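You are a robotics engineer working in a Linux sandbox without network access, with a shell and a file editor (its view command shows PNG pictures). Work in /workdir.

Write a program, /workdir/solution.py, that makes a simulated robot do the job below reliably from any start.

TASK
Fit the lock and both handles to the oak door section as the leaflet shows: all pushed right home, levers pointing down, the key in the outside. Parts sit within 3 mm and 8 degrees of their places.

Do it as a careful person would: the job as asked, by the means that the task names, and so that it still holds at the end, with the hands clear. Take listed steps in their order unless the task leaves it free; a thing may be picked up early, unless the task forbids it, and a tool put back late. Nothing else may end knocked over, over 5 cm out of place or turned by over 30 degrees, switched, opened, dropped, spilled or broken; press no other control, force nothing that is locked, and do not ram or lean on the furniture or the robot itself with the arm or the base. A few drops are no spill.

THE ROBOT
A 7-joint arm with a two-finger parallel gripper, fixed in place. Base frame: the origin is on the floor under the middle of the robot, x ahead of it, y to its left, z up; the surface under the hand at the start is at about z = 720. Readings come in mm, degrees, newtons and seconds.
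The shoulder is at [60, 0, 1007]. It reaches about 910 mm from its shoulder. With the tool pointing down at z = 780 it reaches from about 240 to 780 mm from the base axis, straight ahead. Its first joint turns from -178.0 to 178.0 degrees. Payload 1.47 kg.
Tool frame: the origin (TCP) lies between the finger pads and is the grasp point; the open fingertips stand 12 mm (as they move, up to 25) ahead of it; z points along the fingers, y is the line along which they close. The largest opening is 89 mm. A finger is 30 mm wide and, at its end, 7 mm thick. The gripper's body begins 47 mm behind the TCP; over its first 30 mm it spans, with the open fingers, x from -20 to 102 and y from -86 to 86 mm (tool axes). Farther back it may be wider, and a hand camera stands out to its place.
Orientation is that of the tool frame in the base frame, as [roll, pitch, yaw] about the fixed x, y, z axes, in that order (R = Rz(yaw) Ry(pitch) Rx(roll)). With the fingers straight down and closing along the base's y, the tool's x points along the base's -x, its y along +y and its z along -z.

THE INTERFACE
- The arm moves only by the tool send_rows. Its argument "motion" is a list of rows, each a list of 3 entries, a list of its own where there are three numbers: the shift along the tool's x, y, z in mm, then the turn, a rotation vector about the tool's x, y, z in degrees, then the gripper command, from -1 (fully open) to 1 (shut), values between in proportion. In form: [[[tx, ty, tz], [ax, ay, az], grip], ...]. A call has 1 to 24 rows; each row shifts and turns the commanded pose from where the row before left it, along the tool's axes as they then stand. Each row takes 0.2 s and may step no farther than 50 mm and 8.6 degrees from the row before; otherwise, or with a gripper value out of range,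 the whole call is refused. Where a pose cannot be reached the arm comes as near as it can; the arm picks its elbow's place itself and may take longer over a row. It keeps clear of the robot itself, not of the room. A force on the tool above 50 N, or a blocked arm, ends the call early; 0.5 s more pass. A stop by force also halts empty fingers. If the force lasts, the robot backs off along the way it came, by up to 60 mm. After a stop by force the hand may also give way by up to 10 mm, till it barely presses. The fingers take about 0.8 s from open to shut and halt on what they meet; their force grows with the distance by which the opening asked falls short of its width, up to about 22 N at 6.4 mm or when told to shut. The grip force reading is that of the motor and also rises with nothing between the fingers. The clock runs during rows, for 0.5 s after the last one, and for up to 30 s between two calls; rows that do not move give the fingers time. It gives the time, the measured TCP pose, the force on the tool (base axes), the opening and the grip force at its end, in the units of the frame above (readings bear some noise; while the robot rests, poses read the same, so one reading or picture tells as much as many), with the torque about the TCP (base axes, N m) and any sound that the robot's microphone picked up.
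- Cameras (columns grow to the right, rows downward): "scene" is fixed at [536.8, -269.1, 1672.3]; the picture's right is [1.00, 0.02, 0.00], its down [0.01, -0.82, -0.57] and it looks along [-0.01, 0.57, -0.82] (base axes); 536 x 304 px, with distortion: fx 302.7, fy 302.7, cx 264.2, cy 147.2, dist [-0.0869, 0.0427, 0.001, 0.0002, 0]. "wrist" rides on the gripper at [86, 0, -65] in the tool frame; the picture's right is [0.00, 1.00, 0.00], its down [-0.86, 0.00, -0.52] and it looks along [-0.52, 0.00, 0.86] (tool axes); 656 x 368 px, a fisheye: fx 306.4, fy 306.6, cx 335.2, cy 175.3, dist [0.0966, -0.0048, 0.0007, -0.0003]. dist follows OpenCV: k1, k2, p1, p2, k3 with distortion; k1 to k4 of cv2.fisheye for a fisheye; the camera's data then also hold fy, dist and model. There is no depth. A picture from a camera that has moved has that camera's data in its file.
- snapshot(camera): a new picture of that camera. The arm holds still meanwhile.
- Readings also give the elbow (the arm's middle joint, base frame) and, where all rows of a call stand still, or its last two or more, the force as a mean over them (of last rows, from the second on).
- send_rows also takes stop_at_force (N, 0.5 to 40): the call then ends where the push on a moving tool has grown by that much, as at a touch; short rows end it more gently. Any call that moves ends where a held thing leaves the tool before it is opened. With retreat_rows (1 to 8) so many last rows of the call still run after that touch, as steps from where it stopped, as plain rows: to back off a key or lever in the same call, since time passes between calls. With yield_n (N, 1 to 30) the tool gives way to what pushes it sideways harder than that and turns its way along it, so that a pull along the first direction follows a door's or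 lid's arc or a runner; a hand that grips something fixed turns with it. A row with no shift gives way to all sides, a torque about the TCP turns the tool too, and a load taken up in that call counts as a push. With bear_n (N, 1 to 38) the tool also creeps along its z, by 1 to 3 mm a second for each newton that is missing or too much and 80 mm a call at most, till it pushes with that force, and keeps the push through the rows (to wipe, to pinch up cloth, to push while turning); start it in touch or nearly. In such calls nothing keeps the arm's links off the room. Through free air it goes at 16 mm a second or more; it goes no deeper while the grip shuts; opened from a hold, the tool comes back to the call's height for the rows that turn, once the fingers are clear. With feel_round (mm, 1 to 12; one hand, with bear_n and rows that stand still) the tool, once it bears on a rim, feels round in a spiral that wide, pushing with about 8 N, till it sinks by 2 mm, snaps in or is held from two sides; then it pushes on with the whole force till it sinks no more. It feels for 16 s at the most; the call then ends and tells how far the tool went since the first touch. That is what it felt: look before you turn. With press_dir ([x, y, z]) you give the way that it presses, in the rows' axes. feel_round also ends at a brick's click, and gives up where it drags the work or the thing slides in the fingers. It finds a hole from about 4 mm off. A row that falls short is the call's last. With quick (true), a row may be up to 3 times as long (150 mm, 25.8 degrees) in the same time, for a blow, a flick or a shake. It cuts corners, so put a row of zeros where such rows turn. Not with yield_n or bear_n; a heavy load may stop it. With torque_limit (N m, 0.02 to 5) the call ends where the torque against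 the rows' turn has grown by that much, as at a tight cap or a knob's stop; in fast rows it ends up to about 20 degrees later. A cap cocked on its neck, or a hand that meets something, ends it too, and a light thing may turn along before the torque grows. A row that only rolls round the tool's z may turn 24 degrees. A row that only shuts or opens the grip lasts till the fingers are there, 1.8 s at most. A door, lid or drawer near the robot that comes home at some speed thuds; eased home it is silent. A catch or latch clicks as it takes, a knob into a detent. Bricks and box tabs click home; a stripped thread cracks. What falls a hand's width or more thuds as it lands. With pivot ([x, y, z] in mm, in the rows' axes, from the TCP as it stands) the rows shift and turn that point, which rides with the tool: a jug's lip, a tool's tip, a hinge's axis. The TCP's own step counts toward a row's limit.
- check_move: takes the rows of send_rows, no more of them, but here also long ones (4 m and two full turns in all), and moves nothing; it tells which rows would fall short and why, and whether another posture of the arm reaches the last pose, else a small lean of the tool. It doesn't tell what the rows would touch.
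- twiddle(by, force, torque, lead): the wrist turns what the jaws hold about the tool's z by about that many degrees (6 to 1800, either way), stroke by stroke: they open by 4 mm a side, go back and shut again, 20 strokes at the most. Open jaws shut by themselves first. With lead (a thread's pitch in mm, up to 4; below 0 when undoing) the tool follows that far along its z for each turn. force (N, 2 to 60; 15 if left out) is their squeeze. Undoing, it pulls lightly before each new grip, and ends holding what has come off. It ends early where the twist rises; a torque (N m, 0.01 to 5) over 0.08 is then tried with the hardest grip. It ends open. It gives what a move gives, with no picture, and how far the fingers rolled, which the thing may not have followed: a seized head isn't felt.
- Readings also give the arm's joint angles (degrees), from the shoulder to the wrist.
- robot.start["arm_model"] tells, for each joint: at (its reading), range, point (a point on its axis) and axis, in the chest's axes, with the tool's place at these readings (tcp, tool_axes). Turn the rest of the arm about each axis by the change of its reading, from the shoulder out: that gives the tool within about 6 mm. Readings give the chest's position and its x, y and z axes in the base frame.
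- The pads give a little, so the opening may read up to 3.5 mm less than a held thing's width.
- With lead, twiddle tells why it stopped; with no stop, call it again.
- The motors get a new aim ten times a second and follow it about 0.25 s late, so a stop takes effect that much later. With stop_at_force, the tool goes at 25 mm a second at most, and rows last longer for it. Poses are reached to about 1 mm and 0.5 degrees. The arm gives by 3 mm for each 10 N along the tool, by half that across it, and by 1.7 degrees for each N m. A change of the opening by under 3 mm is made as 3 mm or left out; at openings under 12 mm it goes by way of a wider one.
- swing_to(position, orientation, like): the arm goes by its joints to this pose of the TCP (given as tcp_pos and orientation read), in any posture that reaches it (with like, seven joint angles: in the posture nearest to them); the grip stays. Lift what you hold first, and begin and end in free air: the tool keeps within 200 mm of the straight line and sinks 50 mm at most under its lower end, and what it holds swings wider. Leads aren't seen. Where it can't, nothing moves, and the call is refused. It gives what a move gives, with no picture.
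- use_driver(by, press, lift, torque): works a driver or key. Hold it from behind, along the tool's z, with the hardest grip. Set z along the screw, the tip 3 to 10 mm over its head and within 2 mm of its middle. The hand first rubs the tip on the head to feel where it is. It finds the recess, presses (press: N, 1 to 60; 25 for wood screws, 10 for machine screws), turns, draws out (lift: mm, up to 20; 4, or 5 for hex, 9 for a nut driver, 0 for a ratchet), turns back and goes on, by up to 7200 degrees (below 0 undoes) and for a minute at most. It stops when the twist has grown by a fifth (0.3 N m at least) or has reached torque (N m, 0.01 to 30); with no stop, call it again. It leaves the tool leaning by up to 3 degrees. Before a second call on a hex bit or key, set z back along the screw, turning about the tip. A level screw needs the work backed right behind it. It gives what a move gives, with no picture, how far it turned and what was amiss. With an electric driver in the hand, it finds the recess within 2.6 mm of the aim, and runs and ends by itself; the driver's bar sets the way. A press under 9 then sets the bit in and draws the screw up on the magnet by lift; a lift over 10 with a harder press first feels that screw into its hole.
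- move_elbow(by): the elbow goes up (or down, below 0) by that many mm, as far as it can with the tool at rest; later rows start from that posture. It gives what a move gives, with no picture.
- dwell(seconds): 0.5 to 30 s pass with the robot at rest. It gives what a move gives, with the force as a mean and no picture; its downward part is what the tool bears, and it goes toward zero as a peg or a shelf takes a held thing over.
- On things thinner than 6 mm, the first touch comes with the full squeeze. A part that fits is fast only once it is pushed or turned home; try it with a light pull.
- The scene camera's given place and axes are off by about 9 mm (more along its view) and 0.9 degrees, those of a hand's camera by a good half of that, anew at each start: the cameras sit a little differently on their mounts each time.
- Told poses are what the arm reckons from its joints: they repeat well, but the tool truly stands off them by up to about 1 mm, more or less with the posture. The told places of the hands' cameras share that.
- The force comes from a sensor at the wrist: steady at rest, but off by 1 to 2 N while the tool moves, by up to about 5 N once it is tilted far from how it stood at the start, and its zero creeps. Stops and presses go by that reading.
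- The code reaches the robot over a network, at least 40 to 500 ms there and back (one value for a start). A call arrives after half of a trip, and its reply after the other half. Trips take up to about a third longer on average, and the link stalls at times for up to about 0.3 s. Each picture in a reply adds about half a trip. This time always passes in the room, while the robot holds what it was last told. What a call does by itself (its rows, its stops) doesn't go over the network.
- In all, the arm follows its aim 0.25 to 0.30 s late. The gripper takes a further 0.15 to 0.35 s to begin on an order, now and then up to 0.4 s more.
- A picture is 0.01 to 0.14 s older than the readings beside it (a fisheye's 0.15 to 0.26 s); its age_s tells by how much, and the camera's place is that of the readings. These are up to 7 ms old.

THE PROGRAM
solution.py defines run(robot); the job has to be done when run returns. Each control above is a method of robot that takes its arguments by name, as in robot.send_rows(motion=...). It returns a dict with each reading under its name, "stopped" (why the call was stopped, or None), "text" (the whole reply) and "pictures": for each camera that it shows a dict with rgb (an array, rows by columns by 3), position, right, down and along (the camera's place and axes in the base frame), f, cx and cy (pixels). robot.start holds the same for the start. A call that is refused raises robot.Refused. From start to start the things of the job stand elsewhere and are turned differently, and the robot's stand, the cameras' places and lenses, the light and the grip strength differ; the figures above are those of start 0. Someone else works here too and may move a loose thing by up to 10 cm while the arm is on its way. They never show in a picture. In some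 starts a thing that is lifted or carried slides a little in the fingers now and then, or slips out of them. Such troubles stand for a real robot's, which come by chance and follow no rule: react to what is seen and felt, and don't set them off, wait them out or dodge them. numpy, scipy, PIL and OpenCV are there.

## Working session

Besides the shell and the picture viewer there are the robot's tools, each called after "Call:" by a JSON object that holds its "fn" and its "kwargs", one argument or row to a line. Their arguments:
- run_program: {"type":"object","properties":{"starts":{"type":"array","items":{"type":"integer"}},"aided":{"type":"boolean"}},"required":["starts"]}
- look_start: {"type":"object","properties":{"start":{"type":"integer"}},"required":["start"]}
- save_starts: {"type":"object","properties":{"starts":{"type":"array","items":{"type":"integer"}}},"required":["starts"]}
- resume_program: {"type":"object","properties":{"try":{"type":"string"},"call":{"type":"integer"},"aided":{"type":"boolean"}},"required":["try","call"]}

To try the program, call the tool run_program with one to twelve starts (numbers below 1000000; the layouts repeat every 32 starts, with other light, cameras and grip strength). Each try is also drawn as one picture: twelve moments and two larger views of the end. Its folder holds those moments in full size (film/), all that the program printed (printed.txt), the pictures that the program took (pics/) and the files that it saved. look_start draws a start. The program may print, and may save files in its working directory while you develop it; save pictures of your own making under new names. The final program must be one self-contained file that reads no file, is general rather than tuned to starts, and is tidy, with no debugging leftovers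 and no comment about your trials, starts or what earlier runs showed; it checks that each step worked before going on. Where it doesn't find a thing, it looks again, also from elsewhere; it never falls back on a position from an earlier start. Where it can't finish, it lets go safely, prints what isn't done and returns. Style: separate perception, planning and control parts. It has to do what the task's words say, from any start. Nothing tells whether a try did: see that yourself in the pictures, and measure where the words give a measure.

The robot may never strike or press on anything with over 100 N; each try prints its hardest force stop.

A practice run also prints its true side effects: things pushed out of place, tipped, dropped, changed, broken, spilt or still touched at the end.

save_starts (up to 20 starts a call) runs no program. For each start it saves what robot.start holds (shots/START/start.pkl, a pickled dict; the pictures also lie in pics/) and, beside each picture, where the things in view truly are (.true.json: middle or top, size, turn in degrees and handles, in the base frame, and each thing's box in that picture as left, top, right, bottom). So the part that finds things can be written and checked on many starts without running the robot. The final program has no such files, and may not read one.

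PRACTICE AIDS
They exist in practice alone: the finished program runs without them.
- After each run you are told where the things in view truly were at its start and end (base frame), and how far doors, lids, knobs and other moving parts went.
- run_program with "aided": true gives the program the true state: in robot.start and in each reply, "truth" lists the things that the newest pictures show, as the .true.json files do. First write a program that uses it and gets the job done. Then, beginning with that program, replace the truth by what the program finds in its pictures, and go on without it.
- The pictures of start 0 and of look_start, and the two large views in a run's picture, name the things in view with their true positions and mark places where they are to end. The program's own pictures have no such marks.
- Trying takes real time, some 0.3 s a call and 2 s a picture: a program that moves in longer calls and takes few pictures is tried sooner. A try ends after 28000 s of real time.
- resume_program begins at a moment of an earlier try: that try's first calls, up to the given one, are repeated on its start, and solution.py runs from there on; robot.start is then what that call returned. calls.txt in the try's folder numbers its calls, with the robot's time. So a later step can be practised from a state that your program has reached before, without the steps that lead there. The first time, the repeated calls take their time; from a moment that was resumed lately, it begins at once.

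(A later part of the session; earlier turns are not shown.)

```bash
cd /workdir; cat src/debug.py; cat src/fit.py
```

```text
# ---------------- development harness ----------------
import pickle, time, base64, traceback, zlib
np.set_printoptions(suppress=True, linewidth=200, precision=1)
class Cap(Exception): pass
_print=print
def print(*a,**k):
    import sys
    if sys.exc_info()[0] is not None and sys.exc_info()[0] not in (Setback,Cap) and 'file' not in k: L('ERROR',traceback.format_exc())
    if 'file' in k or not a[0].startswith('Trying'): _print(*a,**k)
class G: capped=0; trace=None; calls=0; truth=[]; shots=[]; job=None; t0=0; log=None; clock=0; text=''
def L(*a):
    print(f'[{G.calls}]',*a,file=G.log,flush=True)
class Counting:
    def __init__(s,r): s.r=r; s.start=r.start; s.Refused=r.Refused
    def __getattr__(s,n):
        f=getattr(s.r,n)
        def g(**k):
            if G.clock>CAP and not G.capped: G.capped=1; L('CAP'); raise Cap()
            rep=f(**k); G.calls+=1; G.clock=rep.get('clock',G.clock)
            if n=='snapshot':
                G.truth=rep.get('truth') or []; G.view={a:b for a,b in rep['pictures']['wrist'].items() if a!='rgb'}
            else:
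                G.text=rep['text']; G.trace is not None and G.trace.append(f"{rep['tcp_pos'][2]%10:.1f}/{rep['wrist_force'][2]:.1f}"); ex=[l for l in G.text.split('\n') if any(w in l for w in('sound','hear','click','thud'))]
                if (rep['stopped'] and 'as much as was asked' not in rep['stopped']) or ex: L('   stop:',str(rep['stopped']).replace('stopped in ','').replace('the force on the tool changed by as much as was asked','F').replace('; the commanded pose now lies on the row\'s line, as far along as the tool got','')[:110],'F',np.array(rep['wrist_force']),ex)
            return rep
        return g
ALLK=(DOOR,)+BOARDS+LEAFLETS+PARTS
NAMES={'lock':'sash lock','cylinder':'lock cylinder','spindle':'square spindle','keyhole plate':'keyhole plate','rose':'lever rose','lever':'steel lever','key':'door key'}
def terr(item):
    e=[item.centre-x['centre'] for x in G.truth if x['name']==NAMES.get(item.kind.name,item.kind.name)]
    return min(e,key=np.linalg.norm) if e else None
def tdepth(i):
    e=terr(Item(i.kind,G.job.scene.home_of(i))); return '' if e is None else f'{-e@G.job.scene.home_of(i)[:3,:3]@i.kind.entry:.1f}'
def state(job):
    sc=job.scene
    return dict(items=[(ALLK.index(i.kind),i.T,i.support,i.home) for i in sc.items],mount=job.arm.mount.T,opening=job.arm.opening,calls=G.calls,tool=job.arm.tool,lost=[(ALLK.index(i.kind),i.T,i.support,i.home) for i in sc.lost])
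def wrapm(cls,name,before=None,after=None):
    f=getattr(cls,name)
    def g(*a,**k):
        t=time.process_time(); b=before(*a,**k) if before else None
        r=f(*a,**k)
        if after: after(r,b,time.process_time()-t,*a,**k)
        return r
    setattr(cls,name,g)
def dl(T): return apply(inv(G.job.scene.foot),T[:3,3]).round()
def desc(m):
    if m is None: return 'NONE'
    f=lambda s:f"{steepness(s.tool):.0f}/{wrap(heading(s.tool[:,0])-heading(s.tool[:3,3]-(60,0,0))):.0f} {s.cost:.1f}" if s else '-'
    if m.site is None: return f'CLEAR c{m.cost:.1f} take {f(m.take)}'
    return f"{'HOME%d'%m.site.home if m.site.home is not None else 'st'+str(dl(m.site.T))} c{m.cost:.1f} take {f(m.take)} leave {f(m.leave)} sh{m.leave.short:.0f}"
def _pic(r,b,t,arm):
    if len(G.shots)%10==9: save()
    G.shots.append(dict(G.view,call=G.calls,q=arm.q,T=arm.tool,width=arm.width,truth=G.truth,state=state(G.job),held=G.job.load and G.job.load.part in G.job.scene.items and (G.job.scene.items.index(G.job.load.part),G.job.load.held)))
wrapm(Arm,'picture',None,_pic)
def _adv(job,part,*a):
    G.states[G.calls]=dict(state(job),bench=job.scene.bench); save()
    L(f'== {part.kind.name} at {dl(shift(part.centre))} clock {G.clock:.0f} cpu {time.process_time():.0f} wall {time.time()-G.t0:.0f}')
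wrapm(Job,'advance',_adv)
wrapm(Job,'survey',None,lambda r,b,t,job:L('survey',f'door {job.scene.door.T[:3,3]} {job.scene.door.support:.2f}',' '.join(f'{i.kind.name[:4]} {i.support:.2f}' for i in job.scene.items[1:]),f'{t:.0f}s'))
wrapm(Scene,'review',lambda sc,*a:{i:i.T for i in sc.items},lambda r,b,t,sc,P,*a:L(' review',len(P),' '.join(f"{i.kind.name[:6]} {i.support:.2f} d{np.linalg.norm(apply(T,i.shape.centre)-i.centre):.1f}/{gap_between(T,i.T)[1]:.0f}"+(' GONE' if i not in sc.items else '') for i,T in b.items() if T is not i.T),f'{t:.0f}s'))
def allerr(i,P):
    e=[np.linalg.norm(i.centre-x['centre']) for s in G.shots[-len(P):] for x in s['truth'] if x['name']==NAMES.get(i.kind.name,i.kind.name)]
    return min(e,default=-1)
wrapm(Scene,'find_missing',lambda sc,*a,**k:list(sc.items),lambda r,b,t,sc,P,*a,**k:L(' found',' '.join(f'{i.kind.name[:6]} {i.support:.2f} {dl(shift(i.centre))} up{i.T[2,:3].round(2)} e{allerr(i,P):.0f}' if i.kind in PARTS and k else i.kind.name[:4] for i in sc.items if i not in b),f'{t:.0f}s'))
wrapm(Scene,'seek',None,lambda r,b,t,sc,kind,spots,P,o,tumbled=False:tumbled and L('  tumbled',kind.name,len(spots),r and f'{r.support:.2f} e{allerr(r,P):.0f}',f'{t:.0f}s'))
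wrapm(Scene,'find_hanging',None,lambda r,b,t,sc,p,P:(p.home is not None or p.kind is LOCK) and L('  hanging',p.kind.name,f'{p.support:.2f}',not sc.lacks(p.kind)))
wrapm(Planner,'clearing',None,lambda r,b,t,*a:L(' clearing',desc(r),f'{t:.0f}s'))
wrapm(Planner,'parking',None,lambda r,b,t,*a:L(' parking',desc(r),f'{t:.0f}s'))
wrapm(Job,'nudge',lambda job,p:L(' nudge',p.kind.name,dl(shift(p.centre))),lambda r,b,t,job,p:L(' nudged',dl(shift(p.centre)),f'{t:.0f}s'))
def _search(job,*a):
    G.states[G.calls]=dict(state(job),bench=job.scene.bench); save(); L('== search',[i.kind.name for i in job.scene.lost],[k.name for k in job.scene.missing()])
wrapm(Job,'search',_search)
wrapm(Planner,'next_move',None,lambda r,b,t,pl,part,grip=None,stops=2,at=None:at is None and L(' plan',desc(r),f'{t:.0f}s'))
wrapm(Planner,'carry_on',None,lambda r,b,t,*a:L(' carry',desc(r)))
wrapm(Planner,'route',None,lambda r,b,t,*a:(r is None or t>2) and L(' route',r and len(r),f'{t:.0f}s','q',G.job.arm.q))
wrapm(Scene,'confirm',lambda sc,p,pic:p.T,lambda r,b,t,sc,p,pic:L(f' confirm {p.support:.2f}',untwist(inv(b)@p.T),'err',terr(p)))
def _see(r,b,t,ld,v):
    it=Item(ld.part.kind,G.job.arm.tool@ld.held); e=terr(it)
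    L(f' held {ld.part.support:.2f} w{G.job.arm.width:.1f}',untwist(inv(b)@ld.held),'err',None if e is None else e@G.job.scene.door.T[:3,:3],'SLID' if len(ld.views)==1 and len(ld.supports)>1 else '','DOUBT' if ld.in_doubt else '')
wrapm(Load,'see',lambda ld,v:ld.held,_see)
def _td(r,b,t,arm,reach,force):
    L(f'  touch {force}',None if r is None else f'{b[2,3]-r[2,3]:.2f}',' '.join(G.trace) if G.verbose>1 else ''); G.trace=None
def _td0(arm,*a): G.trace=[]; return arm.tool
wrapm(Arm,'touch_down',_td0,_td)
wrapm(Job,'aim',None,lambda r,b,t,job,site:L('  aim',(r-site.T)[:3,3]@job.scene.door.T[:3,:3],untwist(inv(site.T)@r)[3:]))
wrapm(Scene,'register',lambda sc,pic,base:pic.tool,lambda r,b,t,sc,pic,base:base is not None and G.verbose and L('  reg',(r-b)[:3,3]@sc.door.T[:3,:3]))
wrapm(Scene,'target',None,lambda r,b,t,sc,p,site,pic:p.kind.anchor and site.home is not None and L('  anchor',(r-site.T)[:3,3]@sc.door.T[:3,:3]))
wrapm(Job,'lead',None,lambda r,b,t,job,T,site,short,*a:(abs(r-short)>0.8 or a[0]==1.2 or short==site.depth+4) and L(f'  lead {short:.1f} -> {r:.1f} F',job.arm.force@job.scene.door.T[:3,:3],'off',(T-site.T)[:3,3]@job.scene.door.T[:3,:3]))
wrapm(Job,'push',lambda job,p,w,f:L(' push',p.kind.name,f))
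wrapm(Arm,'slide',None,lambda r,b,t,arm,goal,step,force=None:not r and not G.job.load and L(f'  slide stop {gap_between(arm.tool,goal)[0]:.1f} short F',arm.force@G.job.scene.door.T[:3,:3]))
wrapm(Arm,'press',lambda arm,*a:(arm.tool,arm.force),lambda r,b,t,arm,goal,force:L(f'  press {force} moved',(arm.tool-b[0])[:3,3]@G.job.scene.door.T[:3,:3],'left',(goal-arm.tool)[:3,3]@G.job.scene.door.T[:3,:3]))
wrapm(Job,'pick',None,lambda r,b,t,job,*a:L(' picked F',job.arm.force))
def _insp(r,b,t,sc,P):
    L(' inspect',len(P),' '.join(f"{i.kind.name[:6]}{i.home} {i.support:.2f} {untwist(inv(sc.home_of(i))@i.T)[:3]@i.kind.entry:.1f}({tdepth(i)})" for i,T in b.items() if T is not i.T),'PROUD',[p.kind.name for p in r],'LOST',[i.kind.name for i in b if i not in sc.items],f'{t:.0f}s')
wrapm(Scene,'inspect',lambda sc,*a:{i:i.T for i in sc.fitted()},_insp)
def _init(s,*a):
    Exception.__init__(s,*a); L('SETBACK',*a)
Setback.__init__=_init
def save(): pickle.dump(dict(shots=G.shots,states=G.states,start=G.start),open('dev.pkl','wb'))
def run(robot):
    G.t0=time.time(); G.log=open('log.txt','w'); G.states={}; G.verbose=1; G.shots=[]; G.calls=0
    robot=Counting(robot)
    if RESUME:
        R=pickle.loads(zlib.decompress(base64.b64decode(RESUME))); robot.start=dict(robot.start,**R['start']); G.calls=R['calls']
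    G.start={k:robot.start[k] for k in('arm_model','chest position')}; G.start['pictures']={'wrist':{k:v for k,v in robot.start['pictures']['wrist'].items() if k!='rgb'}}
    if RESUME and 'tcp_pos' not in robot.start: robot.start.update(robot.r.send_rows(motion=[[[0,0,0],[0,0,0],1-2*R['opening']/FULL_OPENING]]),pictures=G.start['pictures']); G.calls+=1
    job=G.job=Job(robot)
    if RESUME:
        sc=job.scene; job.arm.mount.T=R['mount']; job.arm.opening=R['opening']; sc.bench=R['bench']
        for k,T,s,h in R['items']: i=Item(ALLK[k],T); i.support=s; i.home=h; sc.items.append(i)
        for k,T,s,h in R.get('lost',[]): i=Item(ALLK[k],T); i.home=h; sc.lost.append(i)
        sc.door=sc.items[0]; sc.put_up_walls(); job.survey=lambda:None
    if STOP is not None:
        global STEPS
        STEPS=STEPS[:STOP]
    try: job.run()
    except Exception: L(traceback.format_exc()); print(traceback.format_exc()[-200:])
    finally: L(f'END clock {G.clock:.0f} cpu {time.process_time():.0f} wall {time.time()-G.t0:.0f}'); save()
def fit(things, pictures, others, give, reaches, about=None, mount_give=(1e-4,) * 6):
    """Move the things, as one body, until their edges lie on those in the pictures.

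    give tells how far they may be from where they are now: six spreads along and about the axes of the
    frame about, or else the base's axes. With mount_give, the camera's place on the hand is corrected too.
    """
    about, mount = shift(things[0].centre) if about is None else about, pictures[0].mount
    stiffness, drift = 1 / np.r_[give, mount_give] ** 2.0, np.zeros(12)
    for reach in reaches:
        found = [Edges(picture, thing, [*things, *others], reach) for picture in pictures for thing in things]
        for spread in np.geomspace(0.7 * reach, max(0.25 * reach, 0.6), 4):
            H, g = np.diag(stiffness), -stiffness * drift
            for edges in (edges for edges in found if len(edges.points)):
                ways, trust = edges.misses(spread)
                J = edges.slopes(about)
                weighted = J.T * trust / max(0.7, 0.5 * spread) ** 2
                H, g = H + weighted @ J, g + weighted @ ways
            step = np.linalg.solve(H, g)
            for thing in things:
                thing.T = about @ twist(step[:6]) @ inv(about) @ thing.T
            about, mount.T, drift = about @ twist(step[:6]), mount.T @ twist(step[6:]), drift + step


def edge_support(thing, pictures, others=()):
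    """From 0 to 1, how well the edges in the pictures bear the thing out."""
    things = [thing, *(other for other in others if other is not thing)]
    trust = np.concatenate([Edges(picture, thing, things, 2).misses(1.0)[1] for picture in pictures])
    return trust.sum() / (len(trust) + 20)


def support(thing, pictures, others=()):
    """From 0 to 1, how well the pictures bear the thing out, by its edges and its colour."""
    others, probes, misfit = [other for other in others if other is not thing], apply(thing.T, thing.shape.probes), [[0]]
    for picture in pictures:
        tones = picture.sample(picture.project(probes)[None])[0]
        misfit.append(colour_misfit(tones)[range(len(probes)), thing.shape.colours][picture.visible(probes, others)])
    found = [edges for edges in (Edges(picture, thing, [thing, *others], 4) for picture in pictures) if len(edges.points)]
    agreement = sum(len(edges.points) * edges.agreement() for edges in found) / (sum(len(edges.points) for edges in found) + 20)
    return agreement * (1 - 0.6 * np.concatenate(misfit).mean())


def best_pictures(points, pictures, others, count, margin=0):
    """For each point, the pictures that show it best: near, not at their rim, and with nothing more than margin before it."""
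    costs = []
    for picture in pictures:
        off_centre = np.abs(picture.project(points) / picture.size - 0.5).max(1)
        cost = np.linalg.norm(points - picture.eye, axis=1) * (1 + 8 * (off_centre - 0.4).clip(0))
        costs.append(np.where(picture.visible(points + 12 * Z + margin * unit(picture.eye - points), others), cost, np.inf))
    return [[pictures[k] for k in np.argsort(cost)[:count] if cost[k] < 800] for cost in np.reshape(costs, (len(pictures), len(points))).T]


def match(shape, poses, spot, moves, picture):
    """How well the shape matches the picture, for each move away from spot and each of the poses there."""
    centres = spot + poses[:, :3, :3] @ shape.centre + poses[:, :3, 3]
    middle = centres.mean(0)
    views = np.argmax(np.einsum("nji,nj->ni", poses[:, :3, :3], picture.eye - centres) @ VIEW_DIRECTIONS.T, 1)
    points, tangents = np.stack([shape.template(view) for view in views], 1) @ poses[:, :3, :3].transpose(0, 2, 1)
    probes = shape.probes @ poses[:, :3, :3].transpose(0, 2, 1)
    points = np.concatenate([points, probes], 1) + spot + poses[:, None, :3, 3]
    pixels = picture.project(points)
    along = picture.project(points[:, :tangents.shape[1]] + tangents) - pixels[:, :tangents.shape[1]]
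    layer = np.round(np.arctan2(along[..., 1], along[..., 0]) / np.pi * EDGE_WAYS).astype(int) % EDGE_WAYS
    layer = np.c_[layer, np.tile(EDGE_WAYS + shape.colours, (len(poses), 1))]
    scale = int(np.clip(round(search_step(shape) * picture.focal[0] / np.linalg.norm(middle - picture.eye) / 2.4), 1, 5))
    maps = picture.evidence(scale)
    cell = np.clip(np.round((pixels + 0.5) / scale - 0.5).astype(int) + BORDER, 0, np.array(maps.shape[:0:-1]) - 1)
    index = np.ravel_multi_index((layer, cell[..., 1], cell[..., 0]), maps.shape)
    steps = np.round((picture.project(middle + moves) - picture.project(middle)) / scale).astype(int) @ (1, maps.shape[2])
    return np.array([maps.take(index + step, mode="clip").sum(1) for step in steps]) / (60 * tangents.shape[1])


def search_step(shape):
    return np.clip(shape.radius / 12, 3.75, 15)


def search(shape, poses, spots, pictures, others, margin=0):
    """Yield poses of the shape, the likeliest first, each one of the given poses moved to within CELL / 2 of a spot."""
    steps = round(CELL / search_step(shape))
    moves = np.array([(a, b, 0) for a, b in itertools.product(((np.arange(steps) + 0.5) / steps - 0.5) * CELL, repeat=2)])
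    height = np.mean(poses[:, 2, :3] @ shape.centre + poses[:, 2, 3])
    found = []
    for spot, views in zip(spots, best_pictures(spots + height * Z, pictures, others, 4, margin)):
        if views:
            scores = sum(match(shape, poses, spot, moves, picture) for picture in views) / (len(views) + 0.5)
            for k in np.argsort(-scores.max(0))[:8]:
                found.append((scores[:, k].max(), shift(spot + moves[scores[:, k].argmax()]) @ poses[k]))
    chosen = []
    for _, T in sorted(found, key=lambda entry: -entry[0]):
        steps = (inv(T) @ np.array(chosen).reshape(-1, 4, 4))[:, :3]
        gaps = np.linalg.norm(steps @ np.r_[shape.centre, 1] - shape.centre, axis=1)
        crowded = np.sum(gaps < shape.radius) >= 5
        alike = np.any((gaps < 2 * search_step(shape)) & (np.trace(steps, axis1=1, axis2=2) > 2.88))
        if not crowded and not alike and all(other.distance(apply(T, shape.outline), 0) > -9 for other in others):
            chosen.append(T)
            yield T


CELL = 60.0


def resting(shape, attitudes, step, span=360):
    """Poses of the shape at rest on z = 0 with its centre over the origin, turned round in steps."""
    poses = []
    for attitude in attitudes:
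        centre = apply(attitude, shape.centre)
        grounded = shift(-centre[0], -centre[1], -apply(attitude, shape.outline)[:, 2].min()) @ attitude
        poses += [turn(Z, angle) @ grounded for angle in np.arange(0, span, step)]
    return np.array(poses)


def spots_round(centre, radius):
    steps = np.arange(-(radius // CELL), radius // CELL + 1) * CELL
    return np.array([centre + (a, b, 0) for a, b in itertools.product(steps, steps) if np.hypot(a, b) <= radius])
```

```bash
cd /workdir; cat sv.py t67.py t68.py t65.py; cat lg sm; ls runs | tail -30
```

```text
from ov import *
def pics(run,D,a,b,mount):
    f=sorted(glob.glob(f'runs/{run}/pics/*_wrist.png'),key=lambda n:int(os.path.basename(n).split('_')[0])); f=f[len(f)-len(D['shots']):]
    ks=[k for k,s in enumerate(D['shots']) if a<=s['call']<=b]
    return [Picture(dict(D['shots'][k],rgb=np.array(Image.open(f[k]).convert('RGB'))),D['shots'][k]['T'],D['shots'][k]['width'],mount) for k in ks],[D['shots'][k] for k in ks]
def survey_pics(run):
    D=load_run(run); end=int([l for l in open(f'runs/{run}/log.txt') if ' found ' in l][0][1:].split(']')[0])
    if not D['states']:
        st=dict(D['shots'][-1]['state'],bench=np.zeros((0,3))); sc=Scene()
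        for kk,T,su,h in st['items']: i=Item(ALLK[kk],T); i.support=su; sc.items.append(i)
        sc.door=sc.items[0]; pl=Planner(Kinematics(D['start']),Mount(st['mount']),sc); P,S=pics(run,D,0,end,pl.mount); sc.map_bench(P)
        return D,sc,pl,P,S
    sc,pl,st=scene_at(D,min(D['states'])); P,S=pics(run,D,0,end,pl.mount)
    return D,sc,pl,P,S
from ov import *
for a in sys.argv[1:]:
    run,c,name=a.split(':'); D=load_run(run); c=min(k for k in D['states'] if k>=int(c)); sc,pl,st=scene_at(D,c)
    s=[s for s in D['shots'] if s['call']>c][3]['state']
    for i,(kk,T,su,h) in zip(sc.items,s['items']):
        if ALLK[kk] is i.kind: i.T=T
    part=[p for p in sc.items if p.kind.name.startswith(name) and p.home is None and p.kind in PARTS][0]
    t=time.process_time(); m=pl.next_move(part)
    print(a,'up',part.T[2,:3],'z',round(part.centre[2]-sc.height),None if m is None else (round(m.cost,1),m.site.home),f'{time.process_time()-t:.0f}s')
    if m is None:
        print('  clearing',pl.clearing(part) is not None,'nudges',[len(list(itertools.islice(pl.nudges(part,o),2))) for o in (0,1)],f'{time.process_time()-t:.0f}s')
from ov import *
import collections
def why(run,c,name,k=3):
    D=load_run(run); c=min(k for k in D['states'] if k>=int(c)); sc,pl,st=scene_at(D,c)
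    part=[p for p in sc.items if p.kind.name.startswith(name) and p.home is None and p.kind in PARTS][0]
    return sc,pl,part
if __name__=='__main__':
  for a in sys.argv[1:]:
    sc,pl,part=why(*a.split(':'))
    grips=pl.grips(part); costs=pl.grip_costs(part,grips); obs=pl.obstacles(part); lifts=pl.lifts(part,obs)
    print(a,'centre',part.centre.round(),'x axis',part.T[:3,0].round(2),'radial',unit(part.centre[:2]-(60,0)).round(2),len(grips),np.isfinite(costs).sum(),'lifts',lifts)
    for k in np.argsort(costs)[:np.isfinite(costs).sum()]:
        g=grips[k]; tool=part.T@g.tool; q,ok=pl.postures([tool]); q2,ok2=pl.kinematics.inverse(tool[None])
        if ok2[0]:
            gaps={o.kind.name if hasattr(o,'kind') else 'wall':round(Thing(hand_shape(round(g.width)),tool).clearance(o,9),1) for o in obs}
            print(f' c{costs[k]:.1f} w{g.width} pt{g.contact.point} steep{steepness(tool):.0f} ease{ok[0]} q{q[0].round()} arm{pl.arm_gap(q,obs,9):.0f}',{a:b for a,b in gaps.items() if b<4},'stance',pl.stance(tool,part,g.width,(g.width+16,g.width+9),obs) is not None,'take',pl.taking(part,g,lifts,obs) is not None)
# redo the survey's part search offline
from sv import *
for run in sys.argv[1:]:
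    D,sc,pl,P,S=survey_pics(run); TR=truths(S)
    sc.items=[i for i in sc.items if i.kind not in PARTS]; t=time.time()
    sc.find_missing(P,sc.door.centre,600)
    print(run[9:],' '.join(f"{i.kind.name[:4]}{i.support*100:.0f}"+(f"(e{err(i,TR):.0f})" if err(i,TR)>6 else '') for i in sc.of(*PARTS)),'MISSING',[k.name for k in sc.missing()],f'{time.time()-t:.0f}s',flush=True)
#!/bin/bash
# lg RUN [from [to]] [pattern to drop]
grep -v "${4:-confirm\|reg \|held\|anchor}" runs/$1/log.txt | awk -F'[][]' -v a=${2:-0} -v b=${3:-99999} '$2>=a && $2<=b' | cut -c1-${W:-200}
#!/bin/bash
# summary of runs: sm PREFIX
for d in runs/$1_start*; do echo "## $d $(tail -1 $d/log.txt)"; grep "SETBACK\|SLID\|Traceback\|Error\|stop:\|LOST \['\|NONE" $d/log.txt | sed 's/; the commanded.*F \[/ [/; s/ held [0-9.]* w[0-9.]* \[[^]]*\]//' | cut -c1-${W:-110} | head -${N:-14}; done
045_start16
045_start17
045_start18
045_start19
045_start20
045_start21
046_start22
046_start23
046_start24
046_start25
046_start26
046_start27
046_start28
046_start29
046_start30
046_start31
046_start44
046_start49
047_start13
047_start15
047_start22
047_start23
047_start24
047_start25
047_start26
047_start27
047_start28
047_start29
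047_start30
047_start31
```

```bash
cd /workdir; cat ov.py mv.py | head -90; ./lg 047_start26 | head -60
```

```text
from lab import *
from PIL import Image
kw_off=os.environ.get("OFF",0)
ALLK=(DOOR,)+BOARDS+LEAFLETS+PARTS
def load_run(run):
    return pickle.load(open(f'runs/{run}/dev.pkl','rb'))
def shot(run,D,call,after=True):
    """picture at this call, scene as of the next picture (after) or before"""
    k=[s['call'] for s in D['shots']].index(call); s=D['shots'][k]
    st=D['shots'][k+1]['state'] if after and k+1<len(D['shots']) else s['state']
    sc=Scene()
    for kk,T,su,h in st['items']: i=Item(ALLK[kk],T); i.support=su; i.home=h; sc.items.append(i)
    sc.door=sc.items[0] if sc.items else None
    f=sorted(glob.glob(f'runs/{run}/pics/*_wrist.png'),key=lambda n:int(os.path.basename(n).split('_')[0])); f=f[len(f)-len(D['shots'])+k-int(kw_off):]
    p=Picture(dict(s,rgb=np.array(Image.open(f[0]).convert('RGB'))),s['T'],s['width'],Mount(st['mount']))
    part=None
    if s['held']:
        h=D['shots'][k+1]['held'] if after and k+1<len(D['shots']) and D['shots'][k+1]['held'] else s['held']
        part=sc.items[h[0]]; part.T=s['T']@h[1]
    return p,sc,part,s
if __name__=='__main__':
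    run=sys.argv[1]; D=load_run(run); kw=dict(a.split('=') for a in sys.argv[2:] if '=' in a); ims=[]
    for c in [int(a) for a in sys.argv[2:] if '=' not in a]:
        p,sc,part,s=shot(run,D,c,kw.get('after','1')=='1')
        crop=eval(kw.get('crop','None'))
        ims.append(draw(p,[] if 'plain' in kw else sc.items,float(kw.get('scale',1)),crop,label=c))
    n=int(kw.get('cols',2)); ims+=[0*ims[0]]*(-len(ims)%n)
    cv2.imwrite('ov.png',np.vstack([np.hstack(ims[i:i+n]) for i in range(0,len(ims),n)]))
def scene_at(D,call):
    st=D['states'][call]; sc=Scene(); sc.bench=st['bench']
    for kk,T,su,h in st['items']: i=Item(ALLK[kk],T); i.support=su; i.home=h; sc.items.append(i)
    sc.door=sc.items[0]; sc.put_up_walls()
    return sc,Planner(Kinematics(D['start']),Mount(st['mount']),sc),st
# mv.py RUN:call RUN:call ... -> ov.png ; takes the first picture at or after the call
from ov import *
kw=dict(a.split('=') for a in sys.argv[1:] if '=' in a); ims=[]; Ds={}
for a in [a for a in sys.argv[1:] if '=' not in a]:
    run,c=a.split(':'); run=run if '_' in run else kw['r']+'_start'+run
    D=Ds.setdefault(run,None) or load_run(run); Ds[run]=D
    c=min(s['call'] for s in D['shots'] if s['call']>=int(c))
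    p,sc,part,s=shot(run,D,c,kw.get('after','1')=='1')
    ims.append(draw(p,[] if 'plain' in kw else [i for i in sc.items if i.kind in PARTS or 'all' in kw],float(kw.get('scale',1)),eval(kw.get('crop','None')),others=sc.items,label=f'{run[9:]}:{c}'))
n=int(kw.get('cols',2)); ims+=[0*ims[0]]*(-len(ims)%n)
cv2.imwrite('ov.png',np.vstack([np.hstack(ims[i:i+n]) for i in range(0,len(ims),n)]))
[27]  found lock cyli leaf leaf keyh keyh cyli spin key lock leve leve rose rose 110s
[36] survey door [476.9 399.4 909.5] 0.75 lock 0.70 cyli 0.69 leaf 0.71 leaf 0.60 keyh 0.67 keyh 0.67 cyli 0.72 spin 0.67 key 0.76 lock 0.61 leve 0.50 leve 0.51 rose 0.56 rose 0.55 123s
[36] == lock at [-36. 431.  12.] clock 83 cpu 126 wall 730
[42]  review 3 leafle 0.63 d1.7/0 lock 0.58 d2.6/2 1s
[42]  plan NONE 2s
[42]  clearing NONE 1s
[42]  clearing NONE 1s
[42]  nudge lock [-36. 432.   9.]
[50]  nudged [ -9. 430.   9.] 2s
[50] SETBACK the fingers had no room at the lock
[50] == lock at [ -9. 430.   9.] clock 130 cpu 132 wall 773
[57]  review 3 lock 0.58 d3.4/2 0s
[57]  plan NONE 0s
[57]  clearing NONE 0s
[57]  clearing NONE 0s
[57]  nudge lock [-11. 427.   9.]
[61]   slide stop 14.2 short F [-0.7 -0.7  2.2]
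[62]   press 9 moved [ 0.1 -0.1 -3.6] left [ -0.3   0.7 -14.1]
[64]  nudged [-35. 429.   9.] 3s
[64] SETBACK the fingers had no room at the lock
[64] == lock at [-35. 429.   9.] clock 165 cpu 137 wall 811
[71]  review 3 lock 0.32 d2.5/180 1s
[71]  plan NONE 1s
[71]  clearing NONE 1s
[71]  clearing NONE 1s
[71]  nudge lock [-17. 433.  10.]
[77]  nudged [  7. 421.  10.] 2s
[77] SETBACK the fingers had no room at the lock
[77] == lock at [  7. 421.  10.] clock 205 cpu 145 wall 858
[85]  review 3 lock 0.10 d5.5/5 GONE 0s
[85] == search ['lock'] ['lock']
[94]  review 6 lock b 0.72 d0.9/0 leafle 0.51 d1.7/1 keyhol 0.74 d1.0/1 1s
[94]  found lock 0.63 [-17. 433.  10.] up[-0.   1.   0.1] e1 4s
[94] SETBACK something is not where it was
[94] == lock at [-17. 433.  10.] clock 236 cpu 151 wall 896
[100]  review 3 lock 0.59 d1.0/1 0s
[100]  plan NONE 2s
[100]  clearing NONE 2s
[100]  clearing NONE 1s
[100]  nudge lock [-17. 433.   9.]
[105]   slide stop 12.0 short F [-0.1 -1.2  1.8]
[106]   press 9 moved [ 0.1  0.6 -6.1] left [ -0.9   0.5 -11.9]
[108]  nudged [  5. 423.   9.] 2s
[108] SETBACK the fingers had no room at the lock
[108] == lock at [  5. 423.   9.] clock 285 cpu 159 wall 957
[115]  review 3 lock 0.16 d20.8/23 GONE 0s
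[115] == search ['lock'] ['lock']
[125]  route None 0s q [ 74.8  55.6   3.6  24.9   8.3  90.8 -52.2]
[125]  review 6 lock b 0.72 d0.1/0 keyhol 0.73 d0.6/1 1s
[125]  found lock 0.64 [-14. 433.  10.] up[-0.   1.   0.1] e2 4s
[125] SETBACK something is not where it was
[125] == lock at [-14. 433.  10.] clock 313 cpu 164 wall 993
[132]  review 3 lock 0.59 d0.8/1 0s
[132]  plan NONE 2s
[132]  clearing NONE 1s
[132]  clearing NONE 1s
[132]  nudge lock [-14. 433.   9.]
[138]  nudged [-39. 426.   9.] 2s
[138] SETBACK the fingers had no room at the lock
[138] == lock at [-39. 426.   9.] clock 358 cpu 172 wall 1036
```

```bash
cd /workdir; cat src/models.py; cat src/kin.py
```

```text
# =============================================================================
# Models of the hand and of the things on the bench
# =============================================================================

FULL_OPENING = 88.8
BOARD_THICKNESS = 8.6
DOOR_HEIGHT = 190.0                 # from the bench to the door's upper edge


def fingertip(opening):
    """How far the fingertips stand ahead of the TCP; they swing on an arc."""
    return np.sqrt(55.0 ** 2 - (opening / 2 - 9) ** 2) - 30


def add_fingers(shape, opening):
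    tip, pad = fingertip(opening), opening / 2
    for side in (-1, 1):
        shape.box(-15, 15, side * pad, side * (pad + 7.5), tip - 42, tip, edges=False)
        shape.box(-10.5, 10.5, side * (pad + 3), side * (pad + 13), tip - 42, tip - 11, edges=False)
        link = np.array([[pad + 3, tip - 44], [pad + 21, tip - 38], [pad + 50, tip - 68], [pad + 50, tip - 88], [10, -85]])
        shape.prism(link * (side, 1), -15, 15, ALONG_X, edges=False)
    return shape


@lru_cache(maxsize=None)
def fingers_shape(opening):
    return add_fingers(Shape(), opening)


@lru_cache(maxsize=None)
def hand_shape(opening):
    """The whole hand; all but the fingers is some mm oversize."""
    shape = add_fingers(Shape(), opening)
    shape.box(-25, 25, -57, 57, -85, -44, edges=False).box(-42, 42, -54, 54, -160, -80, edges=False)
    shape.box(-63, -30, -30, 30, -130, -80, edges=False)
    shape.prism(arc((0, 0), 48, count=9)[:-1], -300, -160, edges=False)
    return shape.prism([[30, -142], [121, -113], [121, -57], [67, -57], [30, -112]], -20, 20, ALONG_Y, edges=False)


def keyhole(centre, radius, end, half):
    """The profile of a lock cylinder, its stem towards -x."""
    neck = np.degrees(np.arcsin(half / radius))
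    return np.r_[arc(centre, radius, neck - 180, 180 - neck), [[end, centre[1] + half], [end, centre[1] - half]]]


def door_shape():
    """Origin on the upper edge; x towards the spindle's end, y from the outside to the inside."""
    shape = Shape(5).tint(YELLOW, (-110, 0, -20), (110, 0, -20), 16)
    shape.box(-135, 135, -64.8, 64.8, -DOOR_HEIGHT, -179.5).box(-120, 120, -22, 22, -180, -115, edges=False)
    shape.box(-119.7, 119.7, -22.1, 22.1, -115.2, 0).mark(rectangle(-95.5, 95.5, -11.2, 11.2), 0)
    for side in (-1, 1):
        for outline in (arc((36, -50), 8.7), arc((17, -50), 3.25), arc((55, -50), 3.25), keyhole((-30, -50), 9.2, -55.3, 5.75)):
            shape.mark(outline, side * 22.1, ALONG_Y, 2.5)
        shape.mark(rectangle(-65.3, 5.3, -106.5, -88), side * 22.1, ALONG_Y)
        gusset = np.array([[22.1, -89.9], [31.9, -89.9], [60.5, -179.5], [22.1, -179.5]]) * (side, 1)
        shape.prism(gusset, 89.7, 112.2, ALONG_X).prism(gusset, -112.2, -89.7, ALONG_X)
    return shape


def board_shape(row):
    """A parts board with a lever block and two disc slots in a row at this y; origin on its top."""
    shape = Shape(5).tint(YELLOW, (-140, 0, 0), (140, 0, 0)).tint(YELLOW, (-60, -80, 0), (-60, 80, 0))
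    shape.box(-154.8, 154.8, -89.9, 89.9, -BOARD_THICKNESS, 0).box(-124.8, -85.1, row - 19.8, row + 19.8, 0, 56.5)
    shape.mark(arc((-105, row), 10.3, 22.5, 382.5, 9), 56.5, spacing=2.5)
    for x in (20, 110):
        shape.box(x - 30.1, x + 30.1, row - 13.2, row + 13.2, 0, 12.2).mark(rectangle(x - 21.9, x + 21.9, row - 5.2, row + 5.2), 12.2)
    return shape


def lock_board_shape():
    return board_shape(-45).box(-49.7, 109.9, 33.8, 66.8, 0, 28).mark(rectangle(-40.8, 101, 42.2, 58.4), 28)


def cylinder_board_shape():
    shape = board_shape(45).box(-44, -26, -56, -28, 0, 14.5, edges=False)
    for x0, x1, y in ((19, 61, -60), (19, 61, -20), (98, 128, -60), (98, 128, 0)):
        shape.box(x0, x1, y - 4, y + 4, 0, 17.5, edges=False)
    return shape


def leaflet_shape(depth, height):
    """A leaflet on its stand; origin on the bench, the printed side towards -y."""
    foot, top = -depth / 2, depth / 2 - 37
    shape = Shape(8).tint(GREY, (-200, 0, 1), (200, 0, 1))
    shape.prism([[foot, 0], [top, height], [top + 3, height - 2], [foot + 4, 0]], -210, 210, ALONG_X, edges=False)
    shape.box(-210, 210, foot, -foot, 0, 1.5, edges=False)
    shape.line([[-210, foot, 2], [-210, top, height], [210, top, height], [210, foot, 2], [-210, foot, 2]])
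    shape.line([[-210, foot + 6, 2], [-210, -foot, 2], [210, -foot, 2], [210, foot + 6, 2]])
    rib = [[-foot - 10, 2], [foot + 0.72 * (top - foot) + 4, 0.72 * height], [foot + 5, 2]]
    for x in (-126, 126):
        shape.prism(rib, x - 1, x + 1, ALONG_X, edges=False).line(lift(np.array(rib[:2]), x, ALONG_X))
    return shape


def lock_shape():
    """Origin on the middle of the faceplate, the latch towards +x."""
    shape = Shape(4).tint(GREY, (-76, 0, -1), (-46, 0, -1), 5).tint(GREY, (4, 0, -1), (22, 0, -1), 5).tint(GREY, (66, 0, -1), (76, 0, -1), 2)
    shape.tint(YELLOW, (38, 1, 5), (50, 1, 5), 6).box(-94.7, 94.7, -11, 11, -2.5, 0).box(-69.8, 69.8, -6.5, 6.5, -74, -2.5)
    shape.prism([[-6.3, 0], [6.3, 0], [6.3, 12.7], [2.5, 12.7]], 32, 56.2, ALONG_X).mark(rectangle(-38, -4.3, -4.9, 4.9), 0)
    for y in (-6.5, 6.5):
        shape.mark(keyhole((-30, -50), 9, -55.3, 5.5), y, ALONG_Y, 3).mark(rectangle(31.7, 40.3, -54.3, -45.7), y, ALONG_Y, 3)
    return shape.mark(arc((-83.2, 0), 2.9), 0, spacing=2).mark(arc((83.2, 0), 2.9), 0, spacing=2)


def cylinder_shape():
    """Origin in the middle of the round part, the stem towards -x."""
    shape = Shape(2).tint(YELLOW, (-12, -25, 0), (-12, 25, 0), 16)
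    shape.rod((0, 0), 8.27, -32.8, 32.8, ALONG_Y).box(-24.6, -6.7, -32.8, 32.8, -4.87, 4.87)
    for side in (-1, 1):
        shape.line(lift(arc((0, 0), 8.27, -140, 140), side * 4.7, ALONG_Y))
        shape.mark(rectangle(-6.25, 2.3, -1.1, 1.1), side * 32.8, ALONG_Y, 1)
    return shape


def spindle_shape():
    shape = Shape(4).tint(GREY, (0, -48, 0), (0, 48, 0), 12)
    section = np.concatenate([np.array([[4, -3.2], [4, 3.2]]) @ turn(Z, angle)[:2, :2].T for angle in range(0, 360, 90)])
    shape.prism(section, -53.8, 53.8, ALONG_Y, edges=False).box(-2.9, 2.9, -54.9, 54.9, -2.9, 2.9, edges=False)
    for plane, side in itertools.product((ALONG_Z, ALONG_Z @ turn(Y, 90)), (-1, 1)):
        shape.mark(rectangle(-3.2, 3.2, -53.8, 53.8), side * 4, plane)
    for side in (-1, 1):
        shape.mark(rectangle(-2.9, 2.9, -2.9, 2.9), side * 54.9, ALONG_Y, 2)
    return shape


def plate_shape():
    shape = Shape(2.5).tint(GREY, (-12, 0, 15), (12, 0, 15), 6).tint(GREY, (-12, 0, -15), (12, 0, -15), 6)
    shape.rod((0, 0), 24.7, -4.8, 4.8, ALONG_Y)
    for y in (-4.8, 4.8):
        shape.mark(keyhole((7.6, 0), 9.45, -17, 6), y, ALONG_Y)
    return shape


def rose_shape():
    """Origin on the face that meets the door, the pegs towards +y."""
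    shape = Shape(2.5).tint(GREY, (-12, -5, 15), (12, -5, 15), 6).tint(GREY, (-12, -5, -15), (12, -5, -15), 6)
    shape.rod((0, 0), 24.7, -9.8, 0, ALONG_Y)
    for x in (-19.2, 19.2):
        shape.rod((x, 0), 2.75, 0, 12.4, ALONG_Y)
    return shape.mark(arc((0, 0), 7.1), 0, ALONG_Y).mark(arc((0, 0), 7.1), -9.8, ALONG_Y)


def lever_shape():
    """Origin at the socket's mouth, which faces +y; the grip points along -z."""
    shape = Shape(3).tint(GREY, (0, -6, 0), (0, -50, 0), 5).tint(GREY, (0, -46.6, -12), (0, -46.6, -108), 10)
    shape.rod((0, 0), 9.3, -58.3, 0, ALONG_Y).rod((0, -46.6), 9.1, -114.5, -9.3, ALONG_Z, (True, False))
    return shape.mark(rectangle(-4.4, 4.4, -4.4, 4.4), 0, ALONG_Y, 2)


def key_shape():
    """Origin at the shoulder, the blade towards +y."""
    corners = (((7, -5.5), 0), ((-7, -5.5), 90), ((-7, -21.4), 180), ((7, -21.4), 270))
    bow = np.concatenate([arc(centre, 5.45, angle, angle + 90, 4) for centre, angle in corners])
    shape = Shape(2).tint(RED, (-7, -6, 0), (-7, -21, 0)).tint(RED, (7, -6, 0), (7, -21, 0)).prism(bow, -3.9, 3.9, edges=False)
    for z in (-3.9, 3.9):
        shape.mark(bow, z).mark(arc((0, -19.7), 2.1), z)
    shape.box(-4.3, 4.4, 0, 25.4, -1, 1, edges=False).line([[4.5, 0, 0], [4.5, 4, 0]])
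    return shape.line([[-4.3, 0, 0], [-4.3, 22.4, 0], [0, 25.4, 0]])
# =============================================================================
# Planning: the arm's postures
# =============================================================================

WRIST_LENGTH = 247.0                # from the wrist's centre to the TCP


class Kinematics:
    """The arm's joint chain, worked for many postures at once."""

    def __init__(self, start):
        model, chest = start["arm_model"], np.array(start["chest position"], float)
        self.zero = np.array(model["at"], float)
        self.low, self.high = np.array(model["range"], float).T
        self.points = chest + np.array(model["point"], float)
        self.axes = unit(model["axis"])
        self.crosses = np.array([np.cross(np.eye(3), axis) for axis in self.axes])
        axes = np.array(model["tool_axes"], float)
        self.tool = frame(chest + np.array(model["tcp"], float), axes[0], axes[2])
        self.shoulder = self.points[0]

    def forward(self, q):
        """Tool poses, and each joint's point and axis, for postures q (n x 7)."""
        angles = np.radians(np.atleast_2d(q) - self.zero).T[..., None, None]
        steps = np.tile(np.eye(4), (*angles.shape[:2], 1, 1))
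        steps[..., :3, :3] += np.sin(angles) * self.crosses[:, None] + (1 - np.cos(angles)) * (self.crosses @ self.crosses)[:, None]
        steps[..., :3, 3] = self.points[:, None] - np.einsum("jnab,jb->jna", steps[..., :3, :3], self.points)
        chain = np.array(list(itertools.accumulate(steps, np.matmul)))
        points, axes = (np.einsum("jnab,jb->nja", chain[..., :3, :3], vectors) for vectors in (self.points, self.axes))
        return chain[-1] @ self.tool, points + chain[..., :3, 3].swapaxes(0, 1), axes

    def seed(self, T):
        """Elbow-up postures that face the poses T."""
        wrist = T[:, :3, 3] - WRIST_LENGTH * T[:, :3, 2] - self.shoulder
        q = np.tile([0.0, 20, 0, 75, 0, 75, 0], (len(T), 1))
        q[:, 0] = np.degrees(np.arctan2(wrist[:, 1], wrist[:, 0]))
        base = self.forward(q)[0]
        swing = Rotation.from_matrix(base[:, :3, :3].transpose(0, 2, 1) @ T[:, :3, :3]).as_quat()
        q[:, 6] = np.clip(wrap(2 * np.degrees(np.arctan2(swing[:, 2], swing[:, 3]))), -165, 165)
        return q

    def inverse(self, T, q=None, tuck=0.3, rounds=40):
        """Postures near q for the poses T, and whether each pose is reached; tuck tells how firmly the elbow is drawn up."""
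        T = np.asarray(T).reshape(-1, 4, 4)
        q = self.seed(T) if q is None else np.array(np.broadcast_to(q, (len(T), 7)))
        for _ in range(rounds):
            now, points, axes = self.forward(q)
            miss = np.c_[(T[:, :3, 3] - now[:, :3, 3]) / 300,
                         Rotation.from_matrix(T[:, :3, :3] @ now[:, :3, :3].transpose(0, 2, 1)).as_rotvec()]
            if np.abs(miss).max() < 2e-4 and np.abs(q[:, 2] * tuck).max() < 0.3:
                break
            J = np.concatenate([np.cross(axes, now[:, None, :3, 3] - points) / 300, axes], 2).transpose(0, 2, 1)
            pull = np.zeros_like(q)
            pull[:, 2] = -np.radians(q[:, 2]) * tuck
            rest = miss - (J @ pull[:, :, None])[:, :, 0]
            step = pull + (J.transpose(0, 2, 1) @ np.linalg.solve(J @ J.transpose(0, 2, 1) + 4e-4 * np.eye(6),
                                                                 rest[:, :, None]))[:, :, 0]
            step *= np.minimum(1, 0.35 / np.abs(step).max(1, keepdims=True).clip(1e-9))
            q = np.clip(q + np.degrees(step), self.low + 3, self.high - 3)
        return q, (np.linalg.norm(miss[:, :3], axis=1) < 0.004) & (np.linalg.norm(miss[:, 3:], axis=1) < 0.005)
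```

```bash
cd /workdir; python3 mv.py r=047 26:38 26:40 26:42 31:38 31:40 31:42 all=1; ./lg 047_start31 | head -12; python3 t68.py 047_start26:36:lock | cut -c1-230 | head -30
```

```text
[27]  found cyli lock leaf leaf leve keyh cyli spin key leve keyh lock rose rose 72s
[38] survey door [477.3 399.4 909.8] 0.74 cyli 0.67 lock 0.66 leaf 0.74 leaf 0.69 leve 0.61 keyh 0.69 cyli 0.69 spin 0.68 key 0.76 leve 0.56 keyh 0.68 lock 0.69 rose 0.59 rose 0.50 88s
[38] == lock at [197. 249.  43.] clock 83 cpu 91 wall 567
[46]  review 3 lock 0.69 d0.4/0 rose 0.63 d1.2/3 2s
[46]  plan NONE 1s
[46]  clearing NONE 11s
[46]  clearing NONE 11s
[46]  nudge lock [197. 249.  43.]
[52]  nudged [195. 276.  43.] 6s
[52] SETBACK the fingers had no room at the lock
[52] == lock at [195. 276.  43.] clock 149 cpu 123 wall 725
[61]  review 3 lock 0.07 d11.4/0 GONE 0s
047_start26:36:lock centre [146. 679. 731.] x axis [-0.64 -0.77 -0.01] radial [0.13 0.99] 438 36 lifts [array([ 0.,  0., 45.])]
 c0.2 w74 pt[  0.   0. -37.] steep6 easeTrue q[80. 55.  1. 72.  5. 49. 27.] arm9 {} stance False take False
 c0.2 w74 pt[  0.   0. -37.] steep6 easeTrue q[  80.   55.    1.   72.    5.   49. -153.] arm9 {} stance False take False
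 c0.4 w74 pt[  0.   0. -37.] steep6 easeTrue q[  80.   55.    1.   73.    5.   49. -153.] arm9 {} stance False take False
 c0.4 w74 pt[  0.   0. -37.] steep6 easeTrue q[80. 55.  1. 73.  5. 49. 27.] arm9 {} stance False take False
 c0.6 w74 pt[ 12.   0. -37.] steep6 easeTrue q[  81.   53.    1.   77.    5.   47. -152.] arm9 {'lock board': np.float64(3.7)} stance False take False
 c0.6 w74 pt[ 12.   0. -37.] steep6 easeTrue q[81. 53.  1. 77.  5. 47. 28.] arm9 {'lock board': np.float64(3.7)} stance False take False
 c0.7 w74 pt[-15.   0. -37.] steep6 easeTrue q[80. 58.  1. 67.  5. 52. 27.] arm9 {} stance False take False
 c0.7 w74 pt[-15.   0. -37.] steep6 easeTrue q[  80.   58.    1.   67.    5.   52. -153.] arm9 {} stance False take False
 c0.7 w74 pt[  0.   0. -37.] steep13 easeTrue q[78. 69.  1. 44. 10. 74. 24.] arm9 {} stance False take False
 c0.7 w74 pt[  0.   0. -37.] steep13 easeTrue q[  78.   69.    1.   44.   10.   74. -156.] arm9 {} stance False take False
 c0.8 w74 pt[ 12.   0. -37.] steep6 easeTrue q[81. 53.  1. 77.  5. 47. 28.] arm9 {'lock board': np.float64(3.7)} stance False take False
 c0.8 w74 pt[ 12.   0. -37.] steep6 easeTrue q[  81.   53.    1.   77.    5.   47. -152.] arm9 {'lock board': np.float64(3.7)} stance False take False
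 c0.8 w74 pt[  0.   0. -37.] steep14 easeTrue q[  83.   48.   -1.   88.   -3.   30. -145.] arm9 {} stance False take False
 c0.8 w74 pt[  0.   0. -37.] steep14 easeTrue q[83. 48. -1. 88. -3. 30. 35.] arm9 {} stance False take False
 c0.9 w74 pt[-15.   0. -37.] steep6 easeTrue q[  80.   58.    1.   67.    5.   52. -153.] arm9 {} stance False take False
 c0.9 w74 pt[-15.   0. -37.] steep6 easeTrue q[80. 58.  1. 67.  5. 52. 27.] arm9 {} stance False take False
 c1.1 w74 pt[ 12.   0. -37.] steep13 easeTrue q[79. 65.  1. 53. 10. 70. 24.] arm9 {'lock board': np.float64(3.7)} stance False take False
 c1.1 w74 pt[ 12.   0. -37.] steep13 easeTrue q[  79.   65.    1.   53.   10.   70. -156.] arm9 {'lock board': np.float64(3.7)} stance False take False
 c1.2 w74 pt[ 12.   0. -37.] steep14 easeTrue q[84. 47. -1. 92. -3. 28. 36.] arm9 {'lock board': np.float64(3.5)} stance False take False
 c1.2 w74 pt[ 12.   0. -37.] steep14 easeTrue q[  84.   47.   -1.   92.   -3.   28. -144.] arm9 {'lock board': np.float64(3.5)} stance False take False
 c1.3 w74 pt[-15.   0. -37.] steep14 easeTrue q[83. 51. -1. 84. -2. 32. 34.] arm9 {'lock board': np.float64(3.7)} stance True take True
 c1.3 w74 pt[-15.   0. -37.] steep14 easeTrue q[  83.   51.   -1.   84.   -2.   32. -146.] arm9 {'lock board': np.float64(3.7)} stance True take True
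 c3.2 w74 pt[-50.   0. -37.] steep6 easeTrue q[78. 68.  1. 48.  5. 60. 26.] arm9 {} stance False take False
 c3.2 w74 pt[-50.   0. -37.] steep6 easeTrue q[  78.   68.    1.   48.    5.   60. -154.] arm9 {} stance False take False
 c3.2 w74 pt[  0.   0. -37.] steep6 easeTrue q[  80.   55.    1.   72.    5.   49. -153.] arm9 {} stance False take False
 c3.2 w74 pt[  0.   0. -37.] steep6 easeTrue q[80. 55.  1. 72.  5. 49. 27.] arm9 {} stance False take False
 c3.2 w74 pt[ 50.   0. -37.] steep6 easeTrue q[  83.   47.    1.   88.    6.   42. -151.] arm9 {'lock board': np.float64(0.4), 'leaflet': np.float64(-4.9)} stance False take False
 c3.2 w74 pt[ 50.   0. -37.] steep6 easeTrue q[83. 47.  1. 88.  6. 42. 29.] arm9 {'lock board': np.float64(0.4), 'leaflet': np.float64(-4.9)} stance False take False
 c3.4 w74 pt[ 50.   0. -37.] steep6 easeTrue q[  83.   46.    1.   88.    6.   42. -151.] arm9 {'lock board': np.float64(0.6), 'leaflet': np.float64(-4.5)} stance False take False
```

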